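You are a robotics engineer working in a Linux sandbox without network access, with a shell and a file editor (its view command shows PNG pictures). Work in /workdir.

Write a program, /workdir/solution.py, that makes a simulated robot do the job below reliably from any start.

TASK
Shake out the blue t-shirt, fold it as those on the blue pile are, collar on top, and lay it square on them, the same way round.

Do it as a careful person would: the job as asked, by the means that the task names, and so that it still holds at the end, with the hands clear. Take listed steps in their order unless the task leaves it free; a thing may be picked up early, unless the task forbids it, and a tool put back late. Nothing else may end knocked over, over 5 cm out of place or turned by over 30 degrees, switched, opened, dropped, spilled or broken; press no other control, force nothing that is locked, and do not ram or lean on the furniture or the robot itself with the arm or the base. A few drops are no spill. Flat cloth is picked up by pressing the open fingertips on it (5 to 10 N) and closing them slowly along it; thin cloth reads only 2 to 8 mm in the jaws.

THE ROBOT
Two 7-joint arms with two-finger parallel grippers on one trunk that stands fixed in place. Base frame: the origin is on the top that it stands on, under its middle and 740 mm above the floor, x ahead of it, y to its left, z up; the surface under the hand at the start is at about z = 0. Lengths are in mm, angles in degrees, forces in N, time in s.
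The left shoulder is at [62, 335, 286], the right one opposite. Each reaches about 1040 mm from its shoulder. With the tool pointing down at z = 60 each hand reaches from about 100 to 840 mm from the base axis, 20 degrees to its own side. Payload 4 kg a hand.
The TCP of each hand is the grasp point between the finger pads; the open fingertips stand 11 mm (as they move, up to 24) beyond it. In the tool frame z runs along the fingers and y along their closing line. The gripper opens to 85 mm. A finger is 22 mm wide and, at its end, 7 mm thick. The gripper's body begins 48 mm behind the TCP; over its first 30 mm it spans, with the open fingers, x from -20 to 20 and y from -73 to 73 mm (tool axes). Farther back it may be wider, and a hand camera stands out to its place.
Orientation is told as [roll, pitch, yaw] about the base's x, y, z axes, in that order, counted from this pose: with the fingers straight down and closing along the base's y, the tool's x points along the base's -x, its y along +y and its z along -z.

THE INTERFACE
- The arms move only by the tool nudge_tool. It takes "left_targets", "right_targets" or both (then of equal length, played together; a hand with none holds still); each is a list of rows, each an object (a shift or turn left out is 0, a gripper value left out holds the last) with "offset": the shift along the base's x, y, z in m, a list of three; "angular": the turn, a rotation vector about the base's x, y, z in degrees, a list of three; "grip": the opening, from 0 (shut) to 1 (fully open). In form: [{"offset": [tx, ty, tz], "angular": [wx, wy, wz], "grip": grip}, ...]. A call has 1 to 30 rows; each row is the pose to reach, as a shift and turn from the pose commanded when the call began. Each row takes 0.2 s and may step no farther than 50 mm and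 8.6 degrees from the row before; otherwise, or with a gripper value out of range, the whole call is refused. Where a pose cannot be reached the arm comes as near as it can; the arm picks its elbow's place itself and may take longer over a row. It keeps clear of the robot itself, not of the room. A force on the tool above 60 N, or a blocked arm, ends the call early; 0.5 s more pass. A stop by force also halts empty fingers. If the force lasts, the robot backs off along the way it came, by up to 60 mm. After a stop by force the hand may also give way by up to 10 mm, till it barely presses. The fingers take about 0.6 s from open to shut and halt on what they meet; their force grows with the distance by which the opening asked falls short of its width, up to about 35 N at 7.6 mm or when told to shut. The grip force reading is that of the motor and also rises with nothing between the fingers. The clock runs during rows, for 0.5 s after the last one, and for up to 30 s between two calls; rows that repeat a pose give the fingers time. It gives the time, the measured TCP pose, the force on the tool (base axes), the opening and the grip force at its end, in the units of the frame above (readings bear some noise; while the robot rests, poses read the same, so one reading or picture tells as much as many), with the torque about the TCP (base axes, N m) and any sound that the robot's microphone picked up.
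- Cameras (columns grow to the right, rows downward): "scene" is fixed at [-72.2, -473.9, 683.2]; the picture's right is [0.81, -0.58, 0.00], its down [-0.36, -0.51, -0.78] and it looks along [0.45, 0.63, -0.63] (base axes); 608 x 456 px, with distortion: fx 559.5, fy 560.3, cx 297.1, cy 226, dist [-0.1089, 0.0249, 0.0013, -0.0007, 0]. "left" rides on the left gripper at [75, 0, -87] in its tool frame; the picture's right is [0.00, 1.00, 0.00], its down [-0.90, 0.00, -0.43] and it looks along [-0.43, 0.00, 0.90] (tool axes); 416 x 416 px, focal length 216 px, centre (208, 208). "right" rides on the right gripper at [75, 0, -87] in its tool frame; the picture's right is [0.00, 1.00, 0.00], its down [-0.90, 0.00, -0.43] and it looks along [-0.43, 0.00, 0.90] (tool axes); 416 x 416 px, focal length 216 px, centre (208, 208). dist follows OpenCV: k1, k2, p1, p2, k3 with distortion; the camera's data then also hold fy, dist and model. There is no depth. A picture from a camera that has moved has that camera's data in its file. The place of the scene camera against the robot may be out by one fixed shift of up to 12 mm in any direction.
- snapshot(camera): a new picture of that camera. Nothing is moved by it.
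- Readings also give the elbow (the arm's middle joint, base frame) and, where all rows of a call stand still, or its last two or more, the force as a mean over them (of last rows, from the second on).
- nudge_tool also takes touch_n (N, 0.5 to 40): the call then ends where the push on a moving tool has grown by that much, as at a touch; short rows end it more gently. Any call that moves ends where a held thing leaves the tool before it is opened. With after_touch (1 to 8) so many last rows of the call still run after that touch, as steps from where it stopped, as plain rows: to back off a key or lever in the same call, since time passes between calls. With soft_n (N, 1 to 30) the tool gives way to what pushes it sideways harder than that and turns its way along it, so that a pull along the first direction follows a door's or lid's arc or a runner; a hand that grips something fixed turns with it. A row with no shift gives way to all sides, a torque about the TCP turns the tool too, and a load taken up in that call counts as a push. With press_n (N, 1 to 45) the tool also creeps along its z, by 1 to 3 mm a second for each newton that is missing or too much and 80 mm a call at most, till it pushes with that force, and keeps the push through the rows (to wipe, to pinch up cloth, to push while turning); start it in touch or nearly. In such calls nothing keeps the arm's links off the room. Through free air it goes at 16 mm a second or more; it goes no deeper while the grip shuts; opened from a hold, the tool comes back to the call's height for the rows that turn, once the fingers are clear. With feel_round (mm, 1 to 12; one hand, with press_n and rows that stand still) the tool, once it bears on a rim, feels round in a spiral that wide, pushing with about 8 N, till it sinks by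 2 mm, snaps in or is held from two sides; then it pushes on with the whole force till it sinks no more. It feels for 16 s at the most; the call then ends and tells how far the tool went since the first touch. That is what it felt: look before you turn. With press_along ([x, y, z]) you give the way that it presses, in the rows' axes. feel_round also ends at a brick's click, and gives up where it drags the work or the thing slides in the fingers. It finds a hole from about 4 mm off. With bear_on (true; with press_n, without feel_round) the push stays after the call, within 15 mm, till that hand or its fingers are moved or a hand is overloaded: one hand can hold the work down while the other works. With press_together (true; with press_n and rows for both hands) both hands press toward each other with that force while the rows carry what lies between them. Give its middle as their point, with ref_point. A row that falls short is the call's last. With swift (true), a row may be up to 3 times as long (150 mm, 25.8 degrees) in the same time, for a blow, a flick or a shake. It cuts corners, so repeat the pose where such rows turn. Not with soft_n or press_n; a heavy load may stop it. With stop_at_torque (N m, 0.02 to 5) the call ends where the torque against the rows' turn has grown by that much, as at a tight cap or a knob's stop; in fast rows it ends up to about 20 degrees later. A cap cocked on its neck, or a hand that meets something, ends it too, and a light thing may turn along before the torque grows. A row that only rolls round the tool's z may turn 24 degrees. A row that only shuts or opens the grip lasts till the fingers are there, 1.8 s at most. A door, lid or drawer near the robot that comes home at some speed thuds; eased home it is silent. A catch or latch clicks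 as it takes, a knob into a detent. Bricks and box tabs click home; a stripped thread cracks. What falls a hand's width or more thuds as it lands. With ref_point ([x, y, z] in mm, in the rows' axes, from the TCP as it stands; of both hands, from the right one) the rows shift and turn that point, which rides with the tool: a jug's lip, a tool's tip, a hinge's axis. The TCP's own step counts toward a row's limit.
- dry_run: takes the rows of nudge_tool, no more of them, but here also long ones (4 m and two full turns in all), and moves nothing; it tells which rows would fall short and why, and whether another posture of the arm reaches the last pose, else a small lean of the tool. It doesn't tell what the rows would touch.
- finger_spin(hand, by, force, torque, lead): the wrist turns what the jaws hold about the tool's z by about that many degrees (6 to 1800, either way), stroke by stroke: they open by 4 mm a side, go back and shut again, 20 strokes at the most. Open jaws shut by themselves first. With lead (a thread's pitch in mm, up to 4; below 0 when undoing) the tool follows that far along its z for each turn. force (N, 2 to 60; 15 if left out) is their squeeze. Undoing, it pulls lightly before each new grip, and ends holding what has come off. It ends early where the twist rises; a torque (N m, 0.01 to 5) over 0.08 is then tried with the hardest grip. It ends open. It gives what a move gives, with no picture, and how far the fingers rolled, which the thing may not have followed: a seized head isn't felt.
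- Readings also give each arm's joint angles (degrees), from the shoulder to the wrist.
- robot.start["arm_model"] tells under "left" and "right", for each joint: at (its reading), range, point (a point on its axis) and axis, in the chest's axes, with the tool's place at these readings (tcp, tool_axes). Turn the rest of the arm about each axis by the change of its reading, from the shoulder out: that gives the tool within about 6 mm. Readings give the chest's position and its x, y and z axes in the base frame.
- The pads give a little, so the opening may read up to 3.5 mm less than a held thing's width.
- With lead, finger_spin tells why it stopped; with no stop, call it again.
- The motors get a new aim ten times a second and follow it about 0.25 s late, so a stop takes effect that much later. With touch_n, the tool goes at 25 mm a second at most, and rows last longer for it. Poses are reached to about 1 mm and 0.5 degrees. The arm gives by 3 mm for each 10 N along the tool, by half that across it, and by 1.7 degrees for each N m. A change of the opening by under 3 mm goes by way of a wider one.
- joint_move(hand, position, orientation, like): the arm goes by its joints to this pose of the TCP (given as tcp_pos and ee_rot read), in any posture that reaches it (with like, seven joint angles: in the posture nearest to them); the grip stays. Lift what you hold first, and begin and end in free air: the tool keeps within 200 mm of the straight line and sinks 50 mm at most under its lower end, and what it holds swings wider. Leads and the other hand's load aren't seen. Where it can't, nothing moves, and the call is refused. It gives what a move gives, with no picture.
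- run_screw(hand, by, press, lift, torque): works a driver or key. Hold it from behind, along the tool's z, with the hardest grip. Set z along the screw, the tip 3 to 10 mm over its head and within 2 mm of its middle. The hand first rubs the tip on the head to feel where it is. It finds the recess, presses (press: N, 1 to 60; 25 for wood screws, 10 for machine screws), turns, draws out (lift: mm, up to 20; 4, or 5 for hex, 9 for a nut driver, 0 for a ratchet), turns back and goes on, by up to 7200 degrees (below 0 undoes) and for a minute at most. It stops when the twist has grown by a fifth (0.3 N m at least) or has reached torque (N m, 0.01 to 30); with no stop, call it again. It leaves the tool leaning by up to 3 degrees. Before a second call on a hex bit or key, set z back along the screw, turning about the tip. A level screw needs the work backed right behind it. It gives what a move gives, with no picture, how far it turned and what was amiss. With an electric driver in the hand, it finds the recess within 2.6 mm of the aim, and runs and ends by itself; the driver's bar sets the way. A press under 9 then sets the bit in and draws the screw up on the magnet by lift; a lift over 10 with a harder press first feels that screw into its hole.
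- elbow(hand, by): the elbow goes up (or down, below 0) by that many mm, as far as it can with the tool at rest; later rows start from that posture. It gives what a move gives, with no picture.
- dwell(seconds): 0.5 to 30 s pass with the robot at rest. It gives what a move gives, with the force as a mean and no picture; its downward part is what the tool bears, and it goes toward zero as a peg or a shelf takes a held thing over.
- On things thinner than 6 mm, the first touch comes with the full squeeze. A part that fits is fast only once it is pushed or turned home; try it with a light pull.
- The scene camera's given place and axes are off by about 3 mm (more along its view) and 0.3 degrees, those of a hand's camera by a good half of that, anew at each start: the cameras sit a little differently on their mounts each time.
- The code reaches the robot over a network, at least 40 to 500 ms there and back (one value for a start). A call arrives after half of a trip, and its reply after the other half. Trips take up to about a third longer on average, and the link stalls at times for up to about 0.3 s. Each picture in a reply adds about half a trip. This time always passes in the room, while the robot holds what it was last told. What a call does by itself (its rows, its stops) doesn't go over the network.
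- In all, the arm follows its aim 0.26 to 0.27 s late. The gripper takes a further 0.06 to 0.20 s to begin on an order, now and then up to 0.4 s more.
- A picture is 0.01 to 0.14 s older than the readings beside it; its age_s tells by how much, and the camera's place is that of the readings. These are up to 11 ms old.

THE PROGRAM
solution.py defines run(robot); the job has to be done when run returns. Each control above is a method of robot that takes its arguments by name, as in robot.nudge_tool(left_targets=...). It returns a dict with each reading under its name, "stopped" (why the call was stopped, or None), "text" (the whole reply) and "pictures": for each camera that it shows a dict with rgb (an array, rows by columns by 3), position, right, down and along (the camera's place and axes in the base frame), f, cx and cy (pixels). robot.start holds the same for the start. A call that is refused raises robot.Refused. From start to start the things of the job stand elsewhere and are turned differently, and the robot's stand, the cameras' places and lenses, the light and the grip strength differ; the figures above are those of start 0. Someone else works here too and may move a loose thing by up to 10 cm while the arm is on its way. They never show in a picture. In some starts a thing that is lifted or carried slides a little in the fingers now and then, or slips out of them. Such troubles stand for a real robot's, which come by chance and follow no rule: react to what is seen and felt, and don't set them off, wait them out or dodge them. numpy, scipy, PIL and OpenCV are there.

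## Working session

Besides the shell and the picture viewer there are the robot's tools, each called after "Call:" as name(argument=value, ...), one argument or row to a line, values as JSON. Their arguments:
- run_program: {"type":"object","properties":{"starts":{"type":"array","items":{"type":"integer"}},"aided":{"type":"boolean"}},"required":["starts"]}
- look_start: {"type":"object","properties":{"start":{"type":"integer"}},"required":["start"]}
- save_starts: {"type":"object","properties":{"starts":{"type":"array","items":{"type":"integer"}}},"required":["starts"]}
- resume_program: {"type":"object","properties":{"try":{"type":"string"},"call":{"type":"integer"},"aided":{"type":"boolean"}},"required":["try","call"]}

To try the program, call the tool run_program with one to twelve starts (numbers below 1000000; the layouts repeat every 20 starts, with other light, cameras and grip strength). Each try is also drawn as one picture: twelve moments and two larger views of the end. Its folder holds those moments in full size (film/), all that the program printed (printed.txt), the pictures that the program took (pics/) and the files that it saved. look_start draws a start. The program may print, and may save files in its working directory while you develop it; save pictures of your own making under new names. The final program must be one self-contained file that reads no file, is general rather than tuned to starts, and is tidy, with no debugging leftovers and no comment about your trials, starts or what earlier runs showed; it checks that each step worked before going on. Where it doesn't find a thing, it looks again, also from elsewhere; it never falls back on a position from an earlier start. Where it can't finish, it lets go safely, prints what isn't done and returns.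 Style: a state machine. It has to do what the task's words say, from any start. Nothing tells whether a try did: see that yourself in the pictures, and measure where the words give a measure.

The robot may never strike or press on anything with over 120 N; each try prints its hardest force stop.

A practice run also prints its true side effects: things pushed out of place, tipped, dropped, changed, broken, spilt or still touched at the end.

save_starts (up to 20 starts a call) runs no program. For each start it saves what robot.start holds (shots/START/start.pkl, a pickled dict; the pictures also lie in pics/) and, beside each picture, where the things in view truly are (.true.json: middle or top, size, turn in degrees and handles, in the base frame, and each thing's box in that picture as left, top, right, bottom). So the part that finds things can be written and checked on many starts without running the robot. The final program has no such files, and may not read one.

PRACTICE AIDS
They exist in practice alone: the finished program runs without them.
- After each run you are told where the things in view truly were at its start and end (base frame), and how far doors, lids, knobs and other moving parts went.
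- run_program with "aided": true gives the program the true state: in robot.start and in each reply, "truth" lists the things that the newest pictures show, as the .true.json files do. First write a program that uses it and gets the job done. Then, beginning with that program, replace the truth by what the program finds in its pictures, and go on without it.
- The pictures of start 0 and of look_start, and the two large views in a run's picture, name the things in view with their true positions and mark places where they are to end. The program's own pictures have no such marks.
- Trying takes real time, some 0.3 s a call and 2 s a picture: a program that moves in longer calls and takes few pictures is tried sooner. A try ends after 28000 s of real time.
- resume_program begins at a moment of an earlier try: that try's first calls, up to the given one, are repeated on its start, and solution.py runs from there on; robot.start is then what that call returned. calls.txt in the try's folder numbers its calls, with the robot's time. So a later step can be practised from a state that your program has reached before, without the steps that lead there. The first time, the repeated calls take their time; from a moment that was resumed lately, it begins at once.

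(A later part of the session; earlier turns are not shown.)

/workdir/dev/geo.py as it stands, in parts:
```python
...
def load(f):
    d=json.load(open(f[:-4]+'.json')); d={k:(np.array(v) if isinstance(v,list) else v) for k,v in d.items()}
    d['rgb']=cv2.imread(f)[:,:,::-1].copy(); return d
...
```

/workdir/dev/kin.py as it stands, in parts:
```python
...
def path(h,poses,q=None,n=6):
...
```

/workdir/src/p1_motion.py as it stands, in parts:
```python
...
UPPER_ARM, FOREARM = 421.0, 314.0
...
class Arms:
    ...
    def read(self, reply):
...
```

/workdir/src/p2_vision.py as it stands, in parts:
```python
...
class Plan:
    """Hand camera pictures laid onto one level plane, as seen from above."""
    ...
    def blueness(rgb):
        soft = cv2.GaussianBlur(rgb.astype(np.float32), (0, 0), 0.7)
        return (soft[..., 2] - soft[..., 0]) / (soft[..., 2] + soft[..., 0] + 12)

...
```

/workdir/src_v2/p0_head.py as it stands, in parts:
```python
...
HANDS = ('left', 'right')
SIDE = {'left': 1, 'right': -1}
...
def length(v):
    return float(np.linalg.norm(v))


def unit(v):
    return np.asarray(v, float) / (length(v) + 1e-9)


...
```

```bash
cd /workdir && cat > dev/post.py <<'EOF'
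import re,glob,sys
exec(''.join(open(f'src/{f}.py').read() for f in ('p0_head','p1_motion')))
sys.path.insert(0,'dev'); import kin
print(kin.M['left']['range'])
def model(hand,p,r):
    R=Rotation.from_euler('xyz',r,degrees=True); up=R.apply([0,0,1]); wrist=np.array(p)+310*up
    sh=np.array([60.,SIDE[hand]*332,286]); span=length(wrist-sh); out=(wrist-sh)/span; u=unit([0,0,1]-out*out[2])
    al=(UPPER_ARM**2-FOREARM**2+span**2)/2/span; el=sh+out*al+u*np.sqrt(max(0,UPPER_ARM**2-al**2))
    f=unit(wrist-el); n=unit(np.cross([0,0,1],out)); z=-up
    return span,np.degrees(np.arcsin(np.cross(f,z)@n)) if f@z>0 else 95,np.degrees(np.arcsin(z@n)),wrist,length(wrist[:2]-sh[:2])
for d in sorted(sum((glob.glob(f'runs/{r}_*') for r in sys.argv[1:]),[])):
    rows=[]
    for l in open(d+'/log.txt'):
        m=re.match(r'(\d+) \[(\w+)\] (\w+)',l)
        if not m: continue
        o={}
        for h,g in zip(HANDS,re.findall(r'[LR] ([-\d ]+) r ([-\d ]+) F [-\d ]+ o=[-\d.]+ q ((?:-?\d+ ?){7})',l)):
            o[h]=[np.array(x.split(),float) for x in g]
        rows.append((m.groups(),o))
    for h in HANDS:
        bad=False
        for i,(g,o) in enumerate(rows):
            q=o[h][2]; b=abs(q[4])>100 or abs(q[0])>85 or q[2]>30 or q[2]<-115
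            if b and not bad and i>3:
                print(d[5:],h)
                for g2,o2 in rows[max(0,i-1):i+1]:
                    p,r,q=o2[h]; s,bi,bo,w,hd=model(h,p,r)
                    print('   ',*g2,p.astype(int),r.astype(int),'q',q.astype(int),f'span {s:.0f} in {bi:.0f} out {bo:.0f} wx {w[0]:.0f} hd {hd:.0f}')
            bad=b
EOF
python dev/post.py 009 010 | cut -c1-170
```

```text
[[-175.0, 175.0], [-126.0, 126.0], [-175.0, 175.0], [2.0, 145.0], [-175.0, 175.0], [-117.0, 117.0], [-175.0, 175.0]]
009_start20 left
    53 survey nudge9 [294 176 477] [0 0 0] q [ -71    6 -110   77    6  105  142] span 575 in 95 out 0 wx 294 hd 281
    56 survey nudge3 [241 248 424] [0 0 0] q [ -79   25 -137   97   18  102  124] span 490 in 95 out 0 wx 241 hd 200
009_start25 right
    25 spread nudge5S [ 376 -192  453] [  6   8 -52] q [-47  11 -76  77   2  96  99] span 575 in 95 out 10 wx 377 hd 328
    26 spread nudge20 [ 560 -188   33] [  8  -6 -53] q [-134  -54 -129  100  -58   45  160] span 472 in 26 out -3 wx 506 hd 469
009_start25 right
    100 survey nudge23 [ 249 -104  344] [  4   3 -36] q [ 75  -6  25 105   0  77  94] span 459 in 76 out 3 wx 249 hd 276
    101 survey nudge18 [ 294 -175  477] [0 0 0] q [ 72  -5  34  79   3 105 143] span 575 in 95 out 0 wx 294 hd 282
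009_start26 right
    108 place nudge17 [345  25  44] [  0  28 -90] q [ 38  38   3 124 -90  24 140] span 356 in -0 out 22 wx 345 hd 355
    109 place nudge9P [322  27  36] [  0  28 -90] q [  41   39    3  128 -103   24  151] span 339 in -4 out 21 wx 322 hd 338
009_start28 right
    28 survey nudge15 [ 293 -176  478] [0 0 0] q [ -55   12 -106   77   12  106  133] span 575 in 95 out 0 wx 293 hd 280
    31 survey nudge3 [ 240 -250  423] [0 0 0] q [ -73   29 -136   97   20  103  118] span 489 in 95 out 0 wx 240 hd 198
009_start28 right
    101 survey nudge16 [ 296 -175  477] [0 0 0] q [ 40  -3   7  78   0 105 146] span 576 in 95 out 0 wx 296 hd 283
    104 place nudge17 [333 -21  42] [  0  28 -91] q [  26   37   -6  132 -101   20  157] span 318 in -4 out 23 wx 330 hd 317
009_start33 left
    33 hang_and_drag nudge18 [390 491 352] [ 0  0 50] q [-81  32 -91  88  32  92 121] span 525 in 82 out 0 wx 390 hd 366
    34 take_tail nudge8 [295 300 478] [0 0 0] q [ -79   24 -125   82   21  111  140] span 555 in 95 out 0 wx 295 hd 237
010_start41 left
    125 fold_in_half nudge11P [537 155  29] [-10  -7   3] q [ -9  50 -39 104  46  30 123] span 457 in 23 out -7 wx 497 hd 455
    127 fold_in_half nudge25 [162 128  71] [ 10 -50  -2] q [ 95  52 -32 137  62  69 -10] span 284 in 27 out 37 wx -74 hd 283
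010_start41 right
    125 fold_in_half nudge11P [524  12  34] [ -11   14 -179] q [ 36  45   0  99  -2  18 -32] span 485 in 18 out 1 wx 451 hd 483
    127 fold_in_half nudge25 [191   0  66] [  -9   20 -179] q [ 110   31   34  138   25    3 -104] span 291 in 3 out -19 wx 87 hd 283
010_start42 right
    154 survey nudge3 [ 294 -175  477] [0 0 0] q [ -46   18 -108   77   18  108  123] span 575 in 95 out 0 wx 294 hd 282
    157 survey nudge3 [ 241 -250  424] [0 0 0] q [ -68   30 -135   97   22  105  114] span 490 in 95 out 0 wx 241 hd 199
010_start43 left
    57 hang_and_drag nudge18 [390 488 351] [ 0  0 50] q [-80  22 -77  89  21  86 133] span 523 in 82 out 0 wx 390 hd 365
    58 take_tail nudge8 [296 248 481] [0 0 0] q [ -92   12 -125   80   10  107  149] span 564 in 95 out 0 wx 296 hd 251
010_start44 left
    66 hang_and_drag nudge18 [390 490 352] [ 0  0 50] q [-78  20 -72  88  19  86 135] span 525 in 82 out 0 wx 390 hd 366
    67 take_tail nudge8 [293 251 481] [0 0 0] q [ -95   12 -128   80   10  107  149] span 562 in 95 out 0 wx 293 hd 247
010_start44 right
    79 survey nudge14 [ 292 -174  477] [0 0 0] q [ -52   13 -106   77   14  106  130] span 574 in 95 out 0 wx 292 hd 281
    82 survey nudge3 [ 241 -249  422] [0 0 0] q [ -72   29 -136   97   20  103  118] span 488 in 95 out 0 wx 241 hd 199
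010_start44 right
    134 spread nudge15 [ 376 -121  449] [   0    0 -155] q [ 57  10  30  70  -5 101  -3] span 607 in 95 out 0 wx 376 hd 380
    135 spread nudge6T [ 376 -168  453] [   0    0 -155] q [ 53   6  31  74  -3 101   2] span 595 in 95 out 0 wx 376 hd 356
010_start44 right
    138 spread nudge20 [ 550 -159   30] [  14   27 -151] q [ 36  42  12 121 -31 -11  29] span 376 in -10 out -13 wx 394 hd 376
    139 spread nudge11 [ 549 -160  159] [  14   27 -151] q [ 57  28  41 117 -28  14  27] span 400 in 12 out -13 wx 393 hd 375
010_start47 left
    90 fold_side nudge11 [472  39  36] [-30 -19   4] q [ 30  42   7 127  48 -30 105] span 346 in -18 out -18 wx 374 hd 346
    94 fold_side nudge10 [457  60 167] [-30 -19   5] q [ 12  21 -12 125 104 -14  49] span 349 in 3 out -18 wx 356 hd 322
010_start47 right
    110 fold_in_half nudge3 [ 296 -173  480] [0 0 0] q [ -36   25 -111   76   25  112  113] span 579 in 95 out 0 wx 296 hd 285
    111 fold_in_half nudge3 [ 238 -249  422] [0 0 0] q [ -58   35 -136   98   25  108  104] span 487 in 95 out 0 wx 238 hd 196
010_start47 right
    114 place nudge11P [206  -6  31] [ -7  28 -92] q [  6  56 -56 142 -46 -24  96] span 254 in -16 out 24 wx 239 hd 254
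    116 place nudge26 [ 430 -345  278] [  0  20 -88] q [109 -50  79 101  33  80  59] span 484 in 65 out 19 wx 434 hd 392
010_start49 right
    6 survey nudge4 [226 -57 477] [0 0 0] q [ 48   3 -11  73   1 105 121] span 595 in 95 out 0 wx 226 hd 321
    9 pick_up nudge14 [ 389 -489  352] [  0   0 -50] q [  9   8  41  91  -5  83 162] span 524 in 82 out 0 wx 389 hd 365
010_start49 right
    102 spread nudge5S [278 -82 451] [   0    0 -163] q [ 46   3  -3  77   0 100 -32] span 579 in 95 out 0 wx 278 hd 332
    103 spread nudge20 [450 -81  31] [   9   28 -161] q [ 70  44  34 128  11  -7 -44] span 346 in -7 out -21 wx 298 hd 345
```

```bash
cd /workdir && cat > dev/col.py <<'EOF'
import sys,glob,pickle,re
exec(''.join(open(f'src/{f}.py').read() for f in ('p0_head','p1_motion','p2_vision')))
ims=[]
for d in sorted(glob.glob('runs/006_*')+glob.glob('runs/009_*')+glob.glob('runs/010_*')):
    L=pickle.load(open(d+'/look4.pkl','rb')); o=d[5:]
    for p in L['pictures']:
        rgb=p['rgb'][:300]; b=Plan.blueness(rgb); 
        t=np.median(b); cl=b[b>t+.2]; cl=cl[cl>np.percentile(cl,30)]
        m=b>(t+np.median(cl))/2; m=cv2.erode(m.astype('u1'),np.ones((5,5)))>0
        o+=f' | table {t:.2f} rgb {np.median(rgb.reshape(-1,3),0).astype(int)} cloth {np.percentile(b[m],[2,50]).round(2)}'
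    print(o)
EOF
python dev/col.py
```

```text
006_start20 | table -0.11 rgb [159 147 115] cloth [0.26 0.28] | table -0.13 rgb [136 117  96] cloth [0.26 0.28]
006_start21 | table -0.16 rgb [180 159 126] cloth [0.21 0.23] | table -0.17 rgb [159 127  99] cloth [0.21 0.24]
006_start22 | table -0.12 rgb [171 153 130] cloth [0.23 0.27]
006_start23 | table -0.12 rgb [181 164 127] cloth [0.24 0.27] | table -0.13 rgb [163 145 118] cloth [0.25 0.28]
006_start24 | table -0.13 rgb [153 137 106] cloth [0.24 0.26] | table -0.13 rgb [167 143 115] cloth [0.24 0.26]
006_start25 | table -0.13 rgb [161 145 116] cloth [0.24 0.27] | table -0.14 rgb [136 119  95] cloth [0.24 0.28]
006_start26 | table -0.15 rgb [161 140 111] cloth [0.22 0.24] | table -0.16 rgb [158 126 100] cloth [0.23 0.25]
006_start27 | table -0.14 rgb [183 162 131] cloth [0.22 0.25] | table -0.14 rgb [176 145 113] cloth [0.24 0.27]
006_start28 | table -0.14 rgb [163 146 113] cloth [0.22 0.25] | table -0.14 rgb [143 117  94] cloth [0.24 0.27]
006_start29 | table -0.11 rgb [123 116  90] cloth [0.28 0.31] | table -0.16 rgb [132 109  86] cloth [0.23 0.27]
006_start32 | table -0.11 rgb [188 174 142] cloth [0.24 0.27] | table -0.13 rgb [180 146 114] cloth [0.24 0.27]
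006_start33 | table -0.12 rgb [135 123 102] cloth [0.27 0.3 ] | table -0.15 rgb [121  94  70] cloth [0.25 0.28]
009_start20 | table -0.12 rgb [145 127 107] cloth [0.25 0.28]
009_start24 | table -0.13 rgb [151 136 104] cloth [0.23 0.26] | table -0.13 rgb [144 120  97] cloth [0.24 0.26]
009_start25 | table -0.13 rgb [150 135 107] cloth [0.24 0.27] | table -0.13 rgb [141 121  97] cloth [0.24 0.27]
009_start26 | table -0.16 rgb [158 140 111] cloth [0.22 0.24] | table -0.16 rgb [147 118  92] cloth [0.23 0.25]
009_start28 | table -0.14 rgb [152 137 106] cloth [0.22 0.25] | table -0.14 rgb [144 118  97] cloth [0.24 0.27]
009_start33 | table -0.14 rgb [123 102  85] cloth [0.24 0.28]
010_start41 | table -0.13 rgb [199 174 139] cloth [0.23 0.26] | table -0.18 rgb [146 118  97] cloth [0.22 0.24]
010_start42 | table -0.14 rgb [149 133 105] cloth [0.23 0.26] | table -0.13 rgb [135 111  91] cloth [0.25 0.28]
010_start43 | table -0.13 rgb [195 177 141] cloth [0.22 0.25] | table -0.14 rgb [172 153 118] cloth [0.21 0.24]
010_start44 | table -0.19 rgb [175 149 111] cloth [0.19 0.22] | table -0.16 rgb [165 143 115] cloth [0.23 0.26]
010_start47 | table -0.11 rgb [138 125  99] cloth [0.28 0.3 ] | table -0.14 rgb [122 101  82] cloth [0.26 0.28]
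010_start49 | table -0.17 rgb [147 120  86] cloth [0.21 0.23]
```

```bash
cd /workdir && ls && wc -l src/* && cat mk.sh && cat src/p0_head.py && cat src/p1_motion.py
```

```text
__pycache__
dev
fake
mk.sh
pics
runs
shots
solution.py
src
src_v1
src_v2
start0
   44 src/p0_head.py
  233 src/p1_motion.py
  255 src/p2_vision.py
  650 src/p3_task.py
 1182 total
#!/bin/bash
cd /workdir
if [ -z "$1" ]; then cat src/p0_head.py src/p1_motion.py src/p2_vision.py src/p3_task.py > solution.py
else cat src/p0_head.py src/p1_motion.py src/p2_vision.py src/p3_task.py dev/show.py dev/$1.py dev/hook.py > solution.py; fi
python -m py_compile solution.py; date
"""Shake out the t-shirt, fold it like those on the pile and lay it on them.

Lengths are in mm and angles in degrees, in the base frame.
"""
import itertools

import cv2
import numpy as np
from scipy.spatial.transform import Rotation

cv2.setNumThreads(1)

HANDS = ('left', 'right')
SIDE = {'left': 1, 'right': -1}


def other(hand):
    return 'right' if hand == 'left' else 'left'


def length(v):
    return float(np.linalg.norm(v))


def unit(v):
    return np.asarray(v, float) / (length(v) + 1e-9)


def perp(v):
    return np.array([-v[1], v[0]])


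def heading(v):
    return float(np.degrees(np.arctan2(v[1], v[0])))


def direction(angle):
    return np.array([np.cos(np.radians(angle)), np.sin(np.radians(angle))])


def wrap(angle, period=360):
    return (angle + period / 2) % period - period / 2


# ---------------------------------------------------------------- moving
# A pose is [x, y, z of the fingertips, lean toward x, lean toward y, yaw].

TIP = 23.0
TOOL_AT_HOME = np.diag([-1.0, 1.0, -1.0])
UPPER_ARM, FOREARM = 421.0, 314.0
EASY_JOINTS = [0, 0, -25, 88, 0, 95, 140]

# Balls (x, y, z, radius) that cover a hand, in its tool frame, and the robot's middle pole.
HAND_BALLS = np.array([
    [0, 18, 0, 16], [0, -18, 0, 16], [0, 34, -45, 28], [0, -34, -45, 28], [0, 28, -85, 36],
    [0, -28, -85, 36], [0, 0, -130, 44], [82, 0, -95, 26], [-48, 0, -135, 24], [52, 22, -185, 26],
    [52, -22, -185, 26], [0, 0, -180, 46], [0, 0, -240, 48], [0, 0, -310, 58]], float)
POLE_BALLS = np.array([[0, 0, z, 22] for z in range(120, 900, 40)]
                      + [[x, 0, 85, 32] for x in (-40, 0, 46)] + [[0, 0, 30, 46]], float)
LEANS = np.array([lean for lean in itertools.product(range(-50, 51, 10), repeat=2) if length(lean) < 52])


class Mishap(Exception):
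    """A step did not go as planned."""


def orientation(pose):
    lean = np.stack([-pose[..., 4], pose[..., 3], 0 * pose[..., 3]], -1)
    return (Rotation.from_rotvec(lean, degrees=True)
            * Rotation.from_rotvec(pose[..., 5:] * [0, 0, 1], degrees=True))


def tcp(pose):
    return pose[..., :3] + orientation(pose).apply([0, 0, TIP])


def gaps(first, second):
    """The least gap between each set of balls in first and each set in second."""
    a, b = first.reshape(-1, 4).astype(np.float32), second.reshape(-1, 4).astype(np.float32)
    square = (a[:, :3] ** 2).sum(1)[:, None] + (b[:, :3] ** 2).sum(1) - 2 * a[:, :3] @ b[:, :3].T
    gap = np.sqrt(np.maximum(square, 0)) - a[:, 3:] - b[:, 3]
    return gap.reshape(len(first), first.shape[1], -1).min(1).reshape(len(first), len(second), -1).min(2)


def arm_balls(hand, poses, wall):
    """Balls that cover an arm, elbow up, at each pose, and the room that it has there."""
    axes = orientation(poses).as_matrix() @ TOOL_AT_HOME
    tool = tcp(poses)[:, None] + np.einsum('nij,kj->nki', axes, HAND_BALLS[:, :3])
    shoulder, wrist = np.array([60.0, SIDE[hand] * 332, 286]), tool[:, -1]
    span = np.linalg.norm(wrist - shoulder, axis=1, keepdims=True)
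    out = (wrist - shoulder) / span
    up = [0, 0, 1] - out * out[:, 2:]
    up /= np.linalg.norm(up, axis=1, keepdims=True) + 1e-9
    along = np.clip((UPPER_ARM ** 2 - FOREARM ** 2 + span ** 2) / (2 * span), -UPPER_ARM, UPPER_ARM)
    elbow = shoulder + out * along + up * np.sqrt(UPPER_ARM ** 2 - along ** 2)
    links = ([wrist + (elbow - wrist) * t for t in (0.25, 0.5, 0.75, 1)]
             + [elbow + (shoulder - elbow) * t for t in (0.2, 0.4, 0.6, 0.8, 1)]
             + [0 * elbow + shoulder - [0, 0, drop] for drop in (86, 166, 246)])
    centres = np.concatenate([tool, np.stack(links, 1)], 1)
    radii = np.r_[HAND_BALLS[:, 3], 52, 52, 52, 64, [58] * 5, [50] * 3]
    balls = np.concatenate([centres, np.broadcast_to(radii[:, None], centres.shape[:2] + (1,))], 2)
    bend = np.degrees(np.arccos(np.clip(((wrist - elbow) * axes[:, :, 2]).sum(1) / FOREARM, -1, 1)))
    roll = 180 + SIDE[hand] * (np.degrees(np.arctan2(out[:, 1], out[:, 0])) - poses[:, 5])
    tool_balls = balls[:, :len(HAND_BALLS)]
    room = np.min([span[:, 0] - 252, 722 - span[:, 0], 3 * (115 - bend), 195 - roll, roll + 125,
                   wall - (centres[..., 0] + radii).max(1),
                   (tool_balls[:, 2:, 2] - tool_balls[:, 2:, 3]).min(1) + 10,
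                   gaps(balls, POLE_BALLS[None])[:, 0], gaps(tool_balls, balls[:1, -4:])[:, 0]], 0)
    return balls, room


def tightness(room):
    return np.maximum(22 - room, 0) / 10 + np.maximum(6 - room, 0)


class Route:
    """A list of poses for both hands, with its cost and the least room along it."""

    def __init__(self, start, wall):
        self.last, self.wall = dict(start), wall
        self.steps, self.cost, self.room = [], 0.0, np.inf

    def add(self, spots, level=False):
        """Go on to spots, each hand leaning so as to have room.

        A spot is x, y, z, yaw and, if it has one, the lean that is wished for. With level,
        a hand departs from that lean only about the line along which its fingers close.
        """
        choices = []
        for hand in HANDS:
            poses, cost = self.last[hand][None], np.zeros(1)
            if hand in spots:
                x, y, z, yaw, *wish = spots[hand]
                wish = np.array(wish or (0, 0))
                leans = wish + np.outer(range(-49, 50, 7), direction(yaw)) if level else LEANS
                poses = np.c_[np.tile([x, y, z], (len(leans), 1)), leans, np.full(len(leans), yaw)]
                change = 0 if level else ((leans - self.last[hand][3:5]) ** 2).sum(1)
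                cost = (((leans - wish) ** 2).sum(1) + change) / 25 ** 2
            balls, room = arm_balls(hand, poses, self.wall)
            if hand not in spots:
                room = np.full(1, np.inf)
            cost = cost + tightness(room)
            keep = np.argsort(cost)[:28]
            choices.append((poses[keep], balls[keep], room[keep], cost[keep]))
        left, right = choices
        between = gaps(left[1], right[1]) - 8
        total = left[3][:, None] + right[3] + tightness(between)
        i, j = np.unravel_index(np.argmin(total), total.shape)
        self.last = {'left': left[0][i], 'right': right[0][j]}
        self.steps.append({hand: self.last[hand] for hand in spots})
        self.cost += total[i, j]
        self.room = min(self.room, left[2][i], right[2][j], between[i, j])
        return self

    def extend(self, way):
        for spots in way:
            self.add(spots)
        return self


class Arms:
    """Moves both hands and keeps their poses."""

    def __init__(self, robot):
        self.robot = robot
        self.wall = np.inf
        self.pose = {hand: np.zeros(6) for hand in HANDS}
        self.read(robot.start)

    def read(self, reply):
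        self.reply = reply
        for hand in HANDS:
            turn = Rotation.from_euler('xyz', reply[hand + '_ee_rot'], degrees=True)
            up = turn.apply([0, 0, 1])
            lean = unit(up[:2]) * np.degrees(np.arccos(np.clip(up[2], -1, 1)))
            yaw = heading((orientation(np.r_[0, 0, 0, lean, 0]).inv() * turn).apply([1, 0, 0]))
            before = self.pose[hand][5]
            self.pose[hand] = np.r_[reply[hand + '_tcp_pos'] - TIP * up, lean, before + wrap(yaw - before)]

    def holds(self, hand):
        return 0.8 < self.reply[hand + '_opening'] < 24

    def play(self, rows, grips=None, may_stop=False, **options):
        """One call. rows is a list of {hand: pose}, grips a list of openings in mm."""
        targets = {}
        for hand in rows[0]:
            poses = np.array([row[hand] for row in rows])
            shifts = (tcp(poses) - tcp(self.pose[hand])) / 1000
            turns = (orientation(poses) * orientation(self.pose[hand]).inv()).as_rotvec(degrees=True)
            targets[hand + '_targets'] = [
                {'offset': shift.tolist(), 'angular': turn.tolist(),
                 **({} if grips is None else {'grip': min(1.0, float(grips[k]) / 85)})}
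                for k, (shift, turn) in enumerate(zip(shifts, turns))]
        self.read(self.robot.nudge_tool(**targets, **options))
        stopped = self.reply['stopped']
        if stopped and not (may_stop and 'as much as was asked' in stopped):
            raise Mishap(stopped)
        if not stopped and 'press_n' not in options:
            for hand, pose in rows[-1].items():
                miss = length(self.pose[hand][:3] - pose[:3])
                if miss > 20:
                    raise Mishap(f'the {hand} hand fell short by {miss:.0f} mm')
                if options.get('swift') and miss < 10:
                    self.pose[hand] = pose.copy()
        return bool(stopped)

    def move(self, steps, opening=None, stride=44.0, **options):
        """Go through steps, each {hand: pose}, in short rows. True if a touch ended it."""
        hands = [hand for hand in HANDS if any(hand in step for step in steps)]
        rows, now = [], {hand: self.pose[hand] for hand in hands}
        for step in steps:
            change = {hand: step.get(hand, now[hand]) - now[hand] for hand in hands}
            count = int(max(max(length(c[:3]) / stride, length(c[3:]) / 7.0) for c in change.values())) + 1
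            rows += [{hand: now[hand] + change[hand] * (k + 1) / count for hand in hands} for k in range(count)]
            now = rows[-1]
        while rows:
            turned = [max(length((row[hand] - self.pose[hand])[3:]) for hand in hands) for row in rows[:30]]
            count = next((k for k, angle in enumerate(turned) if angle > 160), len(turned))
            if self.play(rows[:count], None if opening is None else [opening] * count, **options):
                return True
            rows = rows[count:]
        return False

    def shifted(self, hands, shift):
        return {hand: self.pose[hand] + np.r_[shift, 0, 0, 0] for hand in hands}

    def room_along(self, steps):
        """The least room on the way through steps, beyond what is lacking at its two ends."""
        now, poses = dict(self.pose), {hand: [] for hand in HANDS}
        for step in steps:
            for hand in HANDS:
                poses[hand].append(np.linspace(now[hand], step.get(hand, now[hand]), 7))
            now.update(step)
        (left, left_room), (right, right_room) = (arm_balls(h, np.vstack(poses[h]), self.wall) for h in HANDS)
        rooms = np.array([left_room, right_room, [gaps(a[None], b[None])[0, 0] - 8 for a, b in zip(left, right)]])
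        return (rooms - np.minimum(np.minimum(rooms[:, :1], rooms[:, -1:]) - 10, 0)).min()

    def travel(self, goal, opening=None, then=()):
        """Take empty hands to goal by a way with room for both arms, and on through then."""
        ways = [[goal]]
        aside = {hand: parked(hand) for hand in goal}
        for hand in goal:
            rest = {h: pose for h, pose in goal.items() if h != hand}
            ways += [[{hand: goal[hand]}, rest], [{hand: aside[hand], **rest}, goal]]
            ways += [[{hand: np.r_[(self.pose[hand] + goal[hand])[:3] / 2 + [shift, 0, 60], 0, 0, goal[hand][5]]},
                      goal] for shift in (90, -90)]
        ways.append([aside, goal])
        rooms = []
        for way in ways:
            rooms.append(self.room_along(way))
            if rooms[-1] > 8:
                break
        self.move([step for step in ways[int(np.argmax(rooms))] if step] + list(then), opening)

    def unwind(self, hand):
        """Bring an empty, raised arm that has wound itself up back to an easy posture."""
        joints = self.reply[hand + '_joint angles']
        if abs(joints[0]) < 65 and -95 < joints[2] < 25 and abs(joints[4]) < 70 and joints[6] > 0:
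            return
        place = np.array([240.0, SIDE[hand] * 250, 400, 0, 0, 0])
        try:
            self.move([{hand: np.r_[place[:3], self.pose[hand][3:]]}])
        except Mishap:
            pass
        try:
            reply = self.robot.joint_move(hand=hand, position=tcp(place).tolist(), orientation=[0, 0, 0],
                                          like=EASY_JOINTS)
        except self.robot.Refused:
            return
        self.pose[hand][5] = 0
        self.read(reply)


def parked(hand):
    return np.array([390.0, SIDE[hand] * 490, 330, 0, 0, SIDE[hand] * 50])
```

```bash
cd /workdir && cat src/p2_vision.py
```

```text
# ---------------------------------------------------------------- seeing

CELL = 2.0
ORIGIN = np.array([-180.0, -580.0])
GRID_X, GRID_Y = np.meshgrid(np.arange(ORIGIN[0], 760, CELL),
                             np.arange(ORIGIN[1], 700, CELL), indexing='ij')

# The part of a hand camera's picture that the open fingers leave free.
PAST_FINGERS = cv2.fillPoly(np.zeros((416, 416), np.uint8), [np.array(
    [[1, 1], [414, 1], [414, 280], [345, 255], [320, 230], [274, 230], [274, 332],
     [141, 332], [141, 230], [95, 230], [70, 255], [1, 280]])], 1)

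# The flat shirt: u across from its middle, v down from the tips of the collar.
TOP_EDGE = np.array([[0, 12], [30, 10], [51, 0], [135, 44], [242, 120]])
HEM = np.array([151.0, 400.0])
PRINT = np.array(list(itertools.product(range(-60, 61, 10), range(120, 191, 10))))
SIDE_FOLD = 89.0
FOLDED = np.array([210.0, 180.0])
DOT_SPACING = 57.0
DOTS_TO_MIDDLE = 50.0


def disc(radius):
    size = 2 * int(round(radius / CELL)) + 1
    return cv2.getStructuringElement(cv2.MORPH_ELLIPSE, (size, size))


def lookup(field, points):
    """The values of a gridded field at points given in mm."""
    index = ((points - ORIGIN) / CELL + 0.5).astype(np.intp)
    return field[np.clip(index[..., 0], 0, field.shape[0] - 1),
                 np.clip(index[..., 1], 0, field.shape[1] - 1)]


def paint(polygon):
    corners = np.round((np.asarray(polygon) - ORIGIN) / CELL * 8)[:, ::-1].astype(np.int32)
    return cv2.fillPoly(np.zeros(GRID_X.shape, np.uint8), [corners], 1, shift=3)


def signed_distance(mask):
    """The distance to the edge of a mask, below 0 inside it."""
    outside = cv2.distanceTransform(1 - mask, cv2.DIST_L2, 5)
    inside = cv2.distanceTransform(mask, cv2.DIST_L2, 5)
    return (outside - inside + mask - 0.5) * CELL


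def resample(polygon, count):
    closed = np.vstack([polygon, polygon[:1]])
    run = np.r_[0, np.cumsum(np.linalg.norm(np.diff(closed, axis=0), axis=1))]
    at = np.linspace(0, run[-1], count, endpoint=False)
    return np.c_[np.interp(at, run, closed[:, 0]), np.interp(at, run, closed[:, 1])]


def rectangle(centre, angle, size):
    along = direction(angle)
    return np.array([centre + along * size[0] * a / 2 + perp(along) * size[1] * b / 2
                     for a, b in ((1, 1), (1, -1), (-1, -1), (-1, 1))])


def refine(errors, figures, spread, rounds):
    """The least error near the given figures, and the figures that give it."""
    random = np.random.default_rng(0)
    for k in range(rounds):
        tries = np.vstack([figures, figures + random.normal(size=(110, len(figures))) * spread * 0.72 ** k])
        found = errors(tries)
        figures = tries[np.argmin(found)]
    return float(found.min()), figures


class Plan:
    """Hand camera pictures laid onto one level plane, as seen from above."""

    def __init__(self, pictures, height):
        blue = np.ones(GRID_X.shape, bool)
        nearest = np.full(GRID_X.shape, np.inf)
        self.rgb = np.zeros(GRID_X.shape + (3,), np.uint8)
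        for picture in pictures:
            x, y, z = picture['position']
            dx, dy = (GRID_X - x).astype(np.float32), (GRID_Y - y).astype(np.float32)
            right, down, along = (dx * float(a[0]) + dy * float(a[1]) + float((height - z) * a[2])
                                  for a in (picture['right'], picture['down'], picture['along']))
            scale = float(picture['f']) / np.maximum(along, 1)
            column = right * scale + float(picture['cx'] - 0.5)
            row = down * scale + float(picture['cy'] - 0.5)
            rgb = cv2.remap(picture['rgb'], column, row, cv2.INTER_LINEAR)
            seen = cv2.remap(PAST_FINGERS, column, row, cv2.INTER_NEAREST) > 0
            blue &= (self.blueness(rgb) > 0.2) | ~seen
            distance = np.where(seen, np.hypot(dx, dy), np.inf)
            self.rgb[distance < nearest] = rgb[distance < nearest]
            nearest = np.minimum(nearest, distance)
        self.seen = np.isfinite(nearest)
        self.blue = cv2.morphologyEx((blue & self.seen).astype(np.uint8), cv2.MORPH_OPEN, disc(2))
        red, green = self.rgb[..., 0].astype(int), self.rgb[..., 1].astype(int)
        orange = ((self.blueness(self.rgb) < -0.45) & (red > 1.55 * green)).astype(np.uint8)
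        _, _, stats, centres = cv2.connectedComponentsWithStats(cv2.morphologyEx(orange, cv2.MORPH_OPEN, disc(6)))
        self.dots = [centre[::-1] * CELL + ORIGIN for centre, stat in zip(centres[1:], stats[1:])
                     if max(stat[2:4]) * CELL < 42]

    @staticmethod
    def blueness(rgb):
        soft = cv2.GaussianBlur(rgb.astype(np.float32), (0, 0), 0.7)
        return (soft[..., 2] - soft[..., 0]) / (soft[..., 2] + soft[..., 0] + 12)

    def cloth(self):
        """Blue cloth together with its print."""
        near_print = np.zeros(GRID_X.shape, bool)
        for x, y in self.dots:
            near_print |= (GRID_X - x) ** 2 + (GRID_Y - y) ** 2 < 55 ** 2
        bridged = cv2.morphologyEx(self.blue, cv2.MORPH_CLOSE, np.ones((51, 51), np.uint8))
        joined = cv2.morphologyEx(self.blue | bridged & near_print, cv2.MORPH_CLOSE, disc(2))
        outlines, _ = cv2.findContours(joined, cv2.RETR_EXTERNAL, cv2.CHAIN_APPROX_SIMPLE)
        return cv2.drawContours(np.zeros_like(joined), outlines, -1, 1, -1)

    def wall(self):
        """The x of the dark line where the table meets the wall."""
        light = np.log(cv2.GaussianBlur(self.rgb.sum(2).astype(np.float32), (0, 0), 1) + 10)
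        usable = cv2.erode((self.seen & (self.blue == 0)).astype(np.uint8), disc(8)) > 0
        usable = (usable & (np.abs(GRID_Y - 80) < 330))[2:-2]
        drop = light[:-4] - light[4:]
        xs = GRID_X[2:-2, 0]
        steps = np.array([np.median(d[u]) if x > 380 and u.sum() > 50 else 0
                          for x, d, u in zip(xs, drop, usable)])
        if steps.max() < 0.08:
            return None
        first = int(np.argmax(steps > 0.5 * steps.max()))
        return float(xs[first + np.argmax(steps[first:first + 5])])


class Shape:
    """The largest patch of a mask."""

    def __init__(self, mask):
        outlines, _ = cv2.findContours(mask, cv2.RETR_EXTERNAL, cv2.CHAIN_APPROX_NONE)
        self.area = 0.0
        if not outlines:
            return
        outline = max(outlines, key=cv2.contourArea)
        self.mask = cv2.drawContours(np.zeros_like(mask), [outline], 0, 1, -1)
        self.area = self.mask.sum() * CELL ** 2
        self.edge = outline[:, 0, ::-1] * CELL + ORIGIN
        self.centre = np.array([GRID_X[self.mask > 0].mean(), GRID_Y[self.mask > 0].mean()])
        self.distance = signed_distance(self.mask)
        self.hull = cv2.convexHull(self.edge.astype(np.float32))

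    def corners(self, bluntest=130):
        """Outer corners as (place, inward direction, angle), the sharpest first."""
        back, ahead = (np.roll(self.edge, n, 0) - self.edge for n in (11, -11))
        back /= np.linalg.norm(back, axis=1, keepdims=True) + 1e-9
        ahead /= np.linalg.norm(ahead, axis=1, keepdims=True) + 1e-9
        angles = np.degrees(np.arccos(np.clip((back * ahead).sum(1), -1, 1)))
        found = []
        for i in np.argsort(angles):
            if angles[i] > bluntest:
                break
            place, inward = self.edge[i], unit(back[i] + ahead[i])
            if (lookup(self.mask, place + 8 * inward) and all(length(place - f[0]) > 25 for f in found)
                    and cv2.pointPolygonTest(self.hull, tuple(place), True) < 15):
                found.append((place, inward, angles[i]))
        return found

    def outermost(self, toward, near=None, radius=np.inf):
        """The point of the edge that lies farthest in a direction."""
        edge = self.edge if near is None else self.edge[np.linalg.norm(self.edge - near, axis=1) < radius]
        if not len(edge):
            return None
        reach = edge @ toward
        return edge[reach > reach.max() - 3].mean(0)


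class Match:
    """The best match of a flat part of the shirt with a shape.

    The figures are the place of the collar's middle and the heading from there to the hem.
    """

    def __init__(self, shape, rim, weights, inner, guesses):
        self.shape, self.rim, self.weights, self.inner = shape, rim, weights, inner
        self.error, figures = min((refine(self.errors, guess, [6, 6, 3], 8)
                                   for guess in guesses[np.argsort(self.errors(guesses))[:10:2]]), key=lambda r: r[0])
        self.origin, self.down = figures[:2], direction(figures[2])
        self.across = perp(self.down)
        self.axes = np.array([self.across, self.down])

    def errors(self, figures):
        down = direction(figures[:, 2]).T[:, None]
        across = down[..., ::-1] * [-1, 1]
        rim, inner = (lookup(self.shape.distance, figures[:, None, :2] + p[:, :1] * across + p[:, 1:] * down)
                      for p in (self.rim, self.inner))
        return np.average(np.minimum(np.abs(rim), 16), 1, self.weights) + np.clip(inner, 0, 20).mean(1)

    def place(self, point):
        return self.origin + np.asarray(point) @ self.axes

    def own(self, places):
        return (places - self.origin) @ self.axes.T

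    def top(self, u):
        """The v at which the cloth begins on a line down the shirt."""
        line = np.c_[np.full(80, u), np.arange(-40, 120, 2)]
        return line[np.argmax(lookup(self.shape.mask, self.place(line))), 1]


def seam(reach):
    """Points along the neck and the shoulders."""
    us = np.arange(-reach, reach + 1, 8)
    return np.c_[us, np.interp(np.abs(us), *TOP_EDGE.T)]


def match_collar(shape):
    edge, rim = shape.edge[::2], seam(136)
    ahead = np.stack([np.roll(edge, -n, 0) for n in range(12, 45)], 1)
    ends = ahead[np.arange(len(edge)), np.argmax(np.linalg.norm(ahead - edge[:, None], axis=2) > 99, 1)]
    guesses = np.vstack([np.c_[(edge + ends) / 2, np.degrees(np.arctan2(*(ends - edge).T[::-1])) + turn]
                         for turn in (90, -90)])
    chest = np.array(list(itertools.product(range(-90, 91, 30), (50, 90, 130))))
    return Match(shape, rim, np.where(np.abs(rim[:, 0]) < 75, 3, 1), chest, guesses)


def match_body(shape, folded=(), angles=range(0, 360, 6)):
    """Match the shirt without its sleeves; folded names the sides (1, -1) that are folded in."""
    low, high = (sign * (SIDE_FOLD + 2 if sign in folded else HEM[0]) for sign in (-1, 1))
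    neck = seam(128)
    rim = np.vstack([neck[(neck[:, 0] > low) & (neck[:, 0] < high)], np.linspace([low, HEM[1]], [high, HEM[1]], 16)]
                    + [np.linspace([u, 215 if abs(u) == HEM[0] else 40], [u, 385], 16) for u in (low, high)])
    inner = np.array(list(itertools.product(np.linspace(low + 20, high - 20, 5), range(60, 381, 40))))
    guesses = np.array([[*(shape.centre - np.array([(low + high) / 2 + u, v]) @ [perp(direction(a)), direction(a)]), a]
                        for a in angles for u in (-20, 0, 20) for v in (170, 190, 210)])
    return Match(shape, rim, np.ones(len(rim)), inner, guesses)


class Stack:
    """A folded shirt seen from above: its middle and the heading of its collar."""

    def __init__(self, centre, angle):
        self.centre, self.angle = centre, angle

    def outline(self, margin=0.0):
        return rectangle(self.centre, self.angle, FOLDED + 2 * margin)


def find_stacks(plan):
    """The folded shirts that show their print, with the collar end beyond it."""
    chest = np.array(list(itertools.product(range(65, 120, 8), range(-70, 71, 10))))
    rim = resample(rectangle(np.zeros(2), 0, (66, 118)), 40)
    stacks = []
    for a, b in itertools.permutations(plan.dots, 2):
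        middle, along = (a + b) / 2, unit(perp(b - a))
        axes = np.array([along, perp(along)])
        if (abs(length(b - a) - DOT_SPACING) < 9 and lookup(plan.blue, middle + rim @ axes).mean() < 0.25
                and lookup(plan.blue | ~plan.seen, middle + chest @ axes).mean() > 0.8
                and lookup(plan.blue, middle - chest @ axes).mean() < 0.6):
            stacks.append(Stack(middle + DOTS_TO_MIDDLE * along, heading(along)))
    return stacks
```

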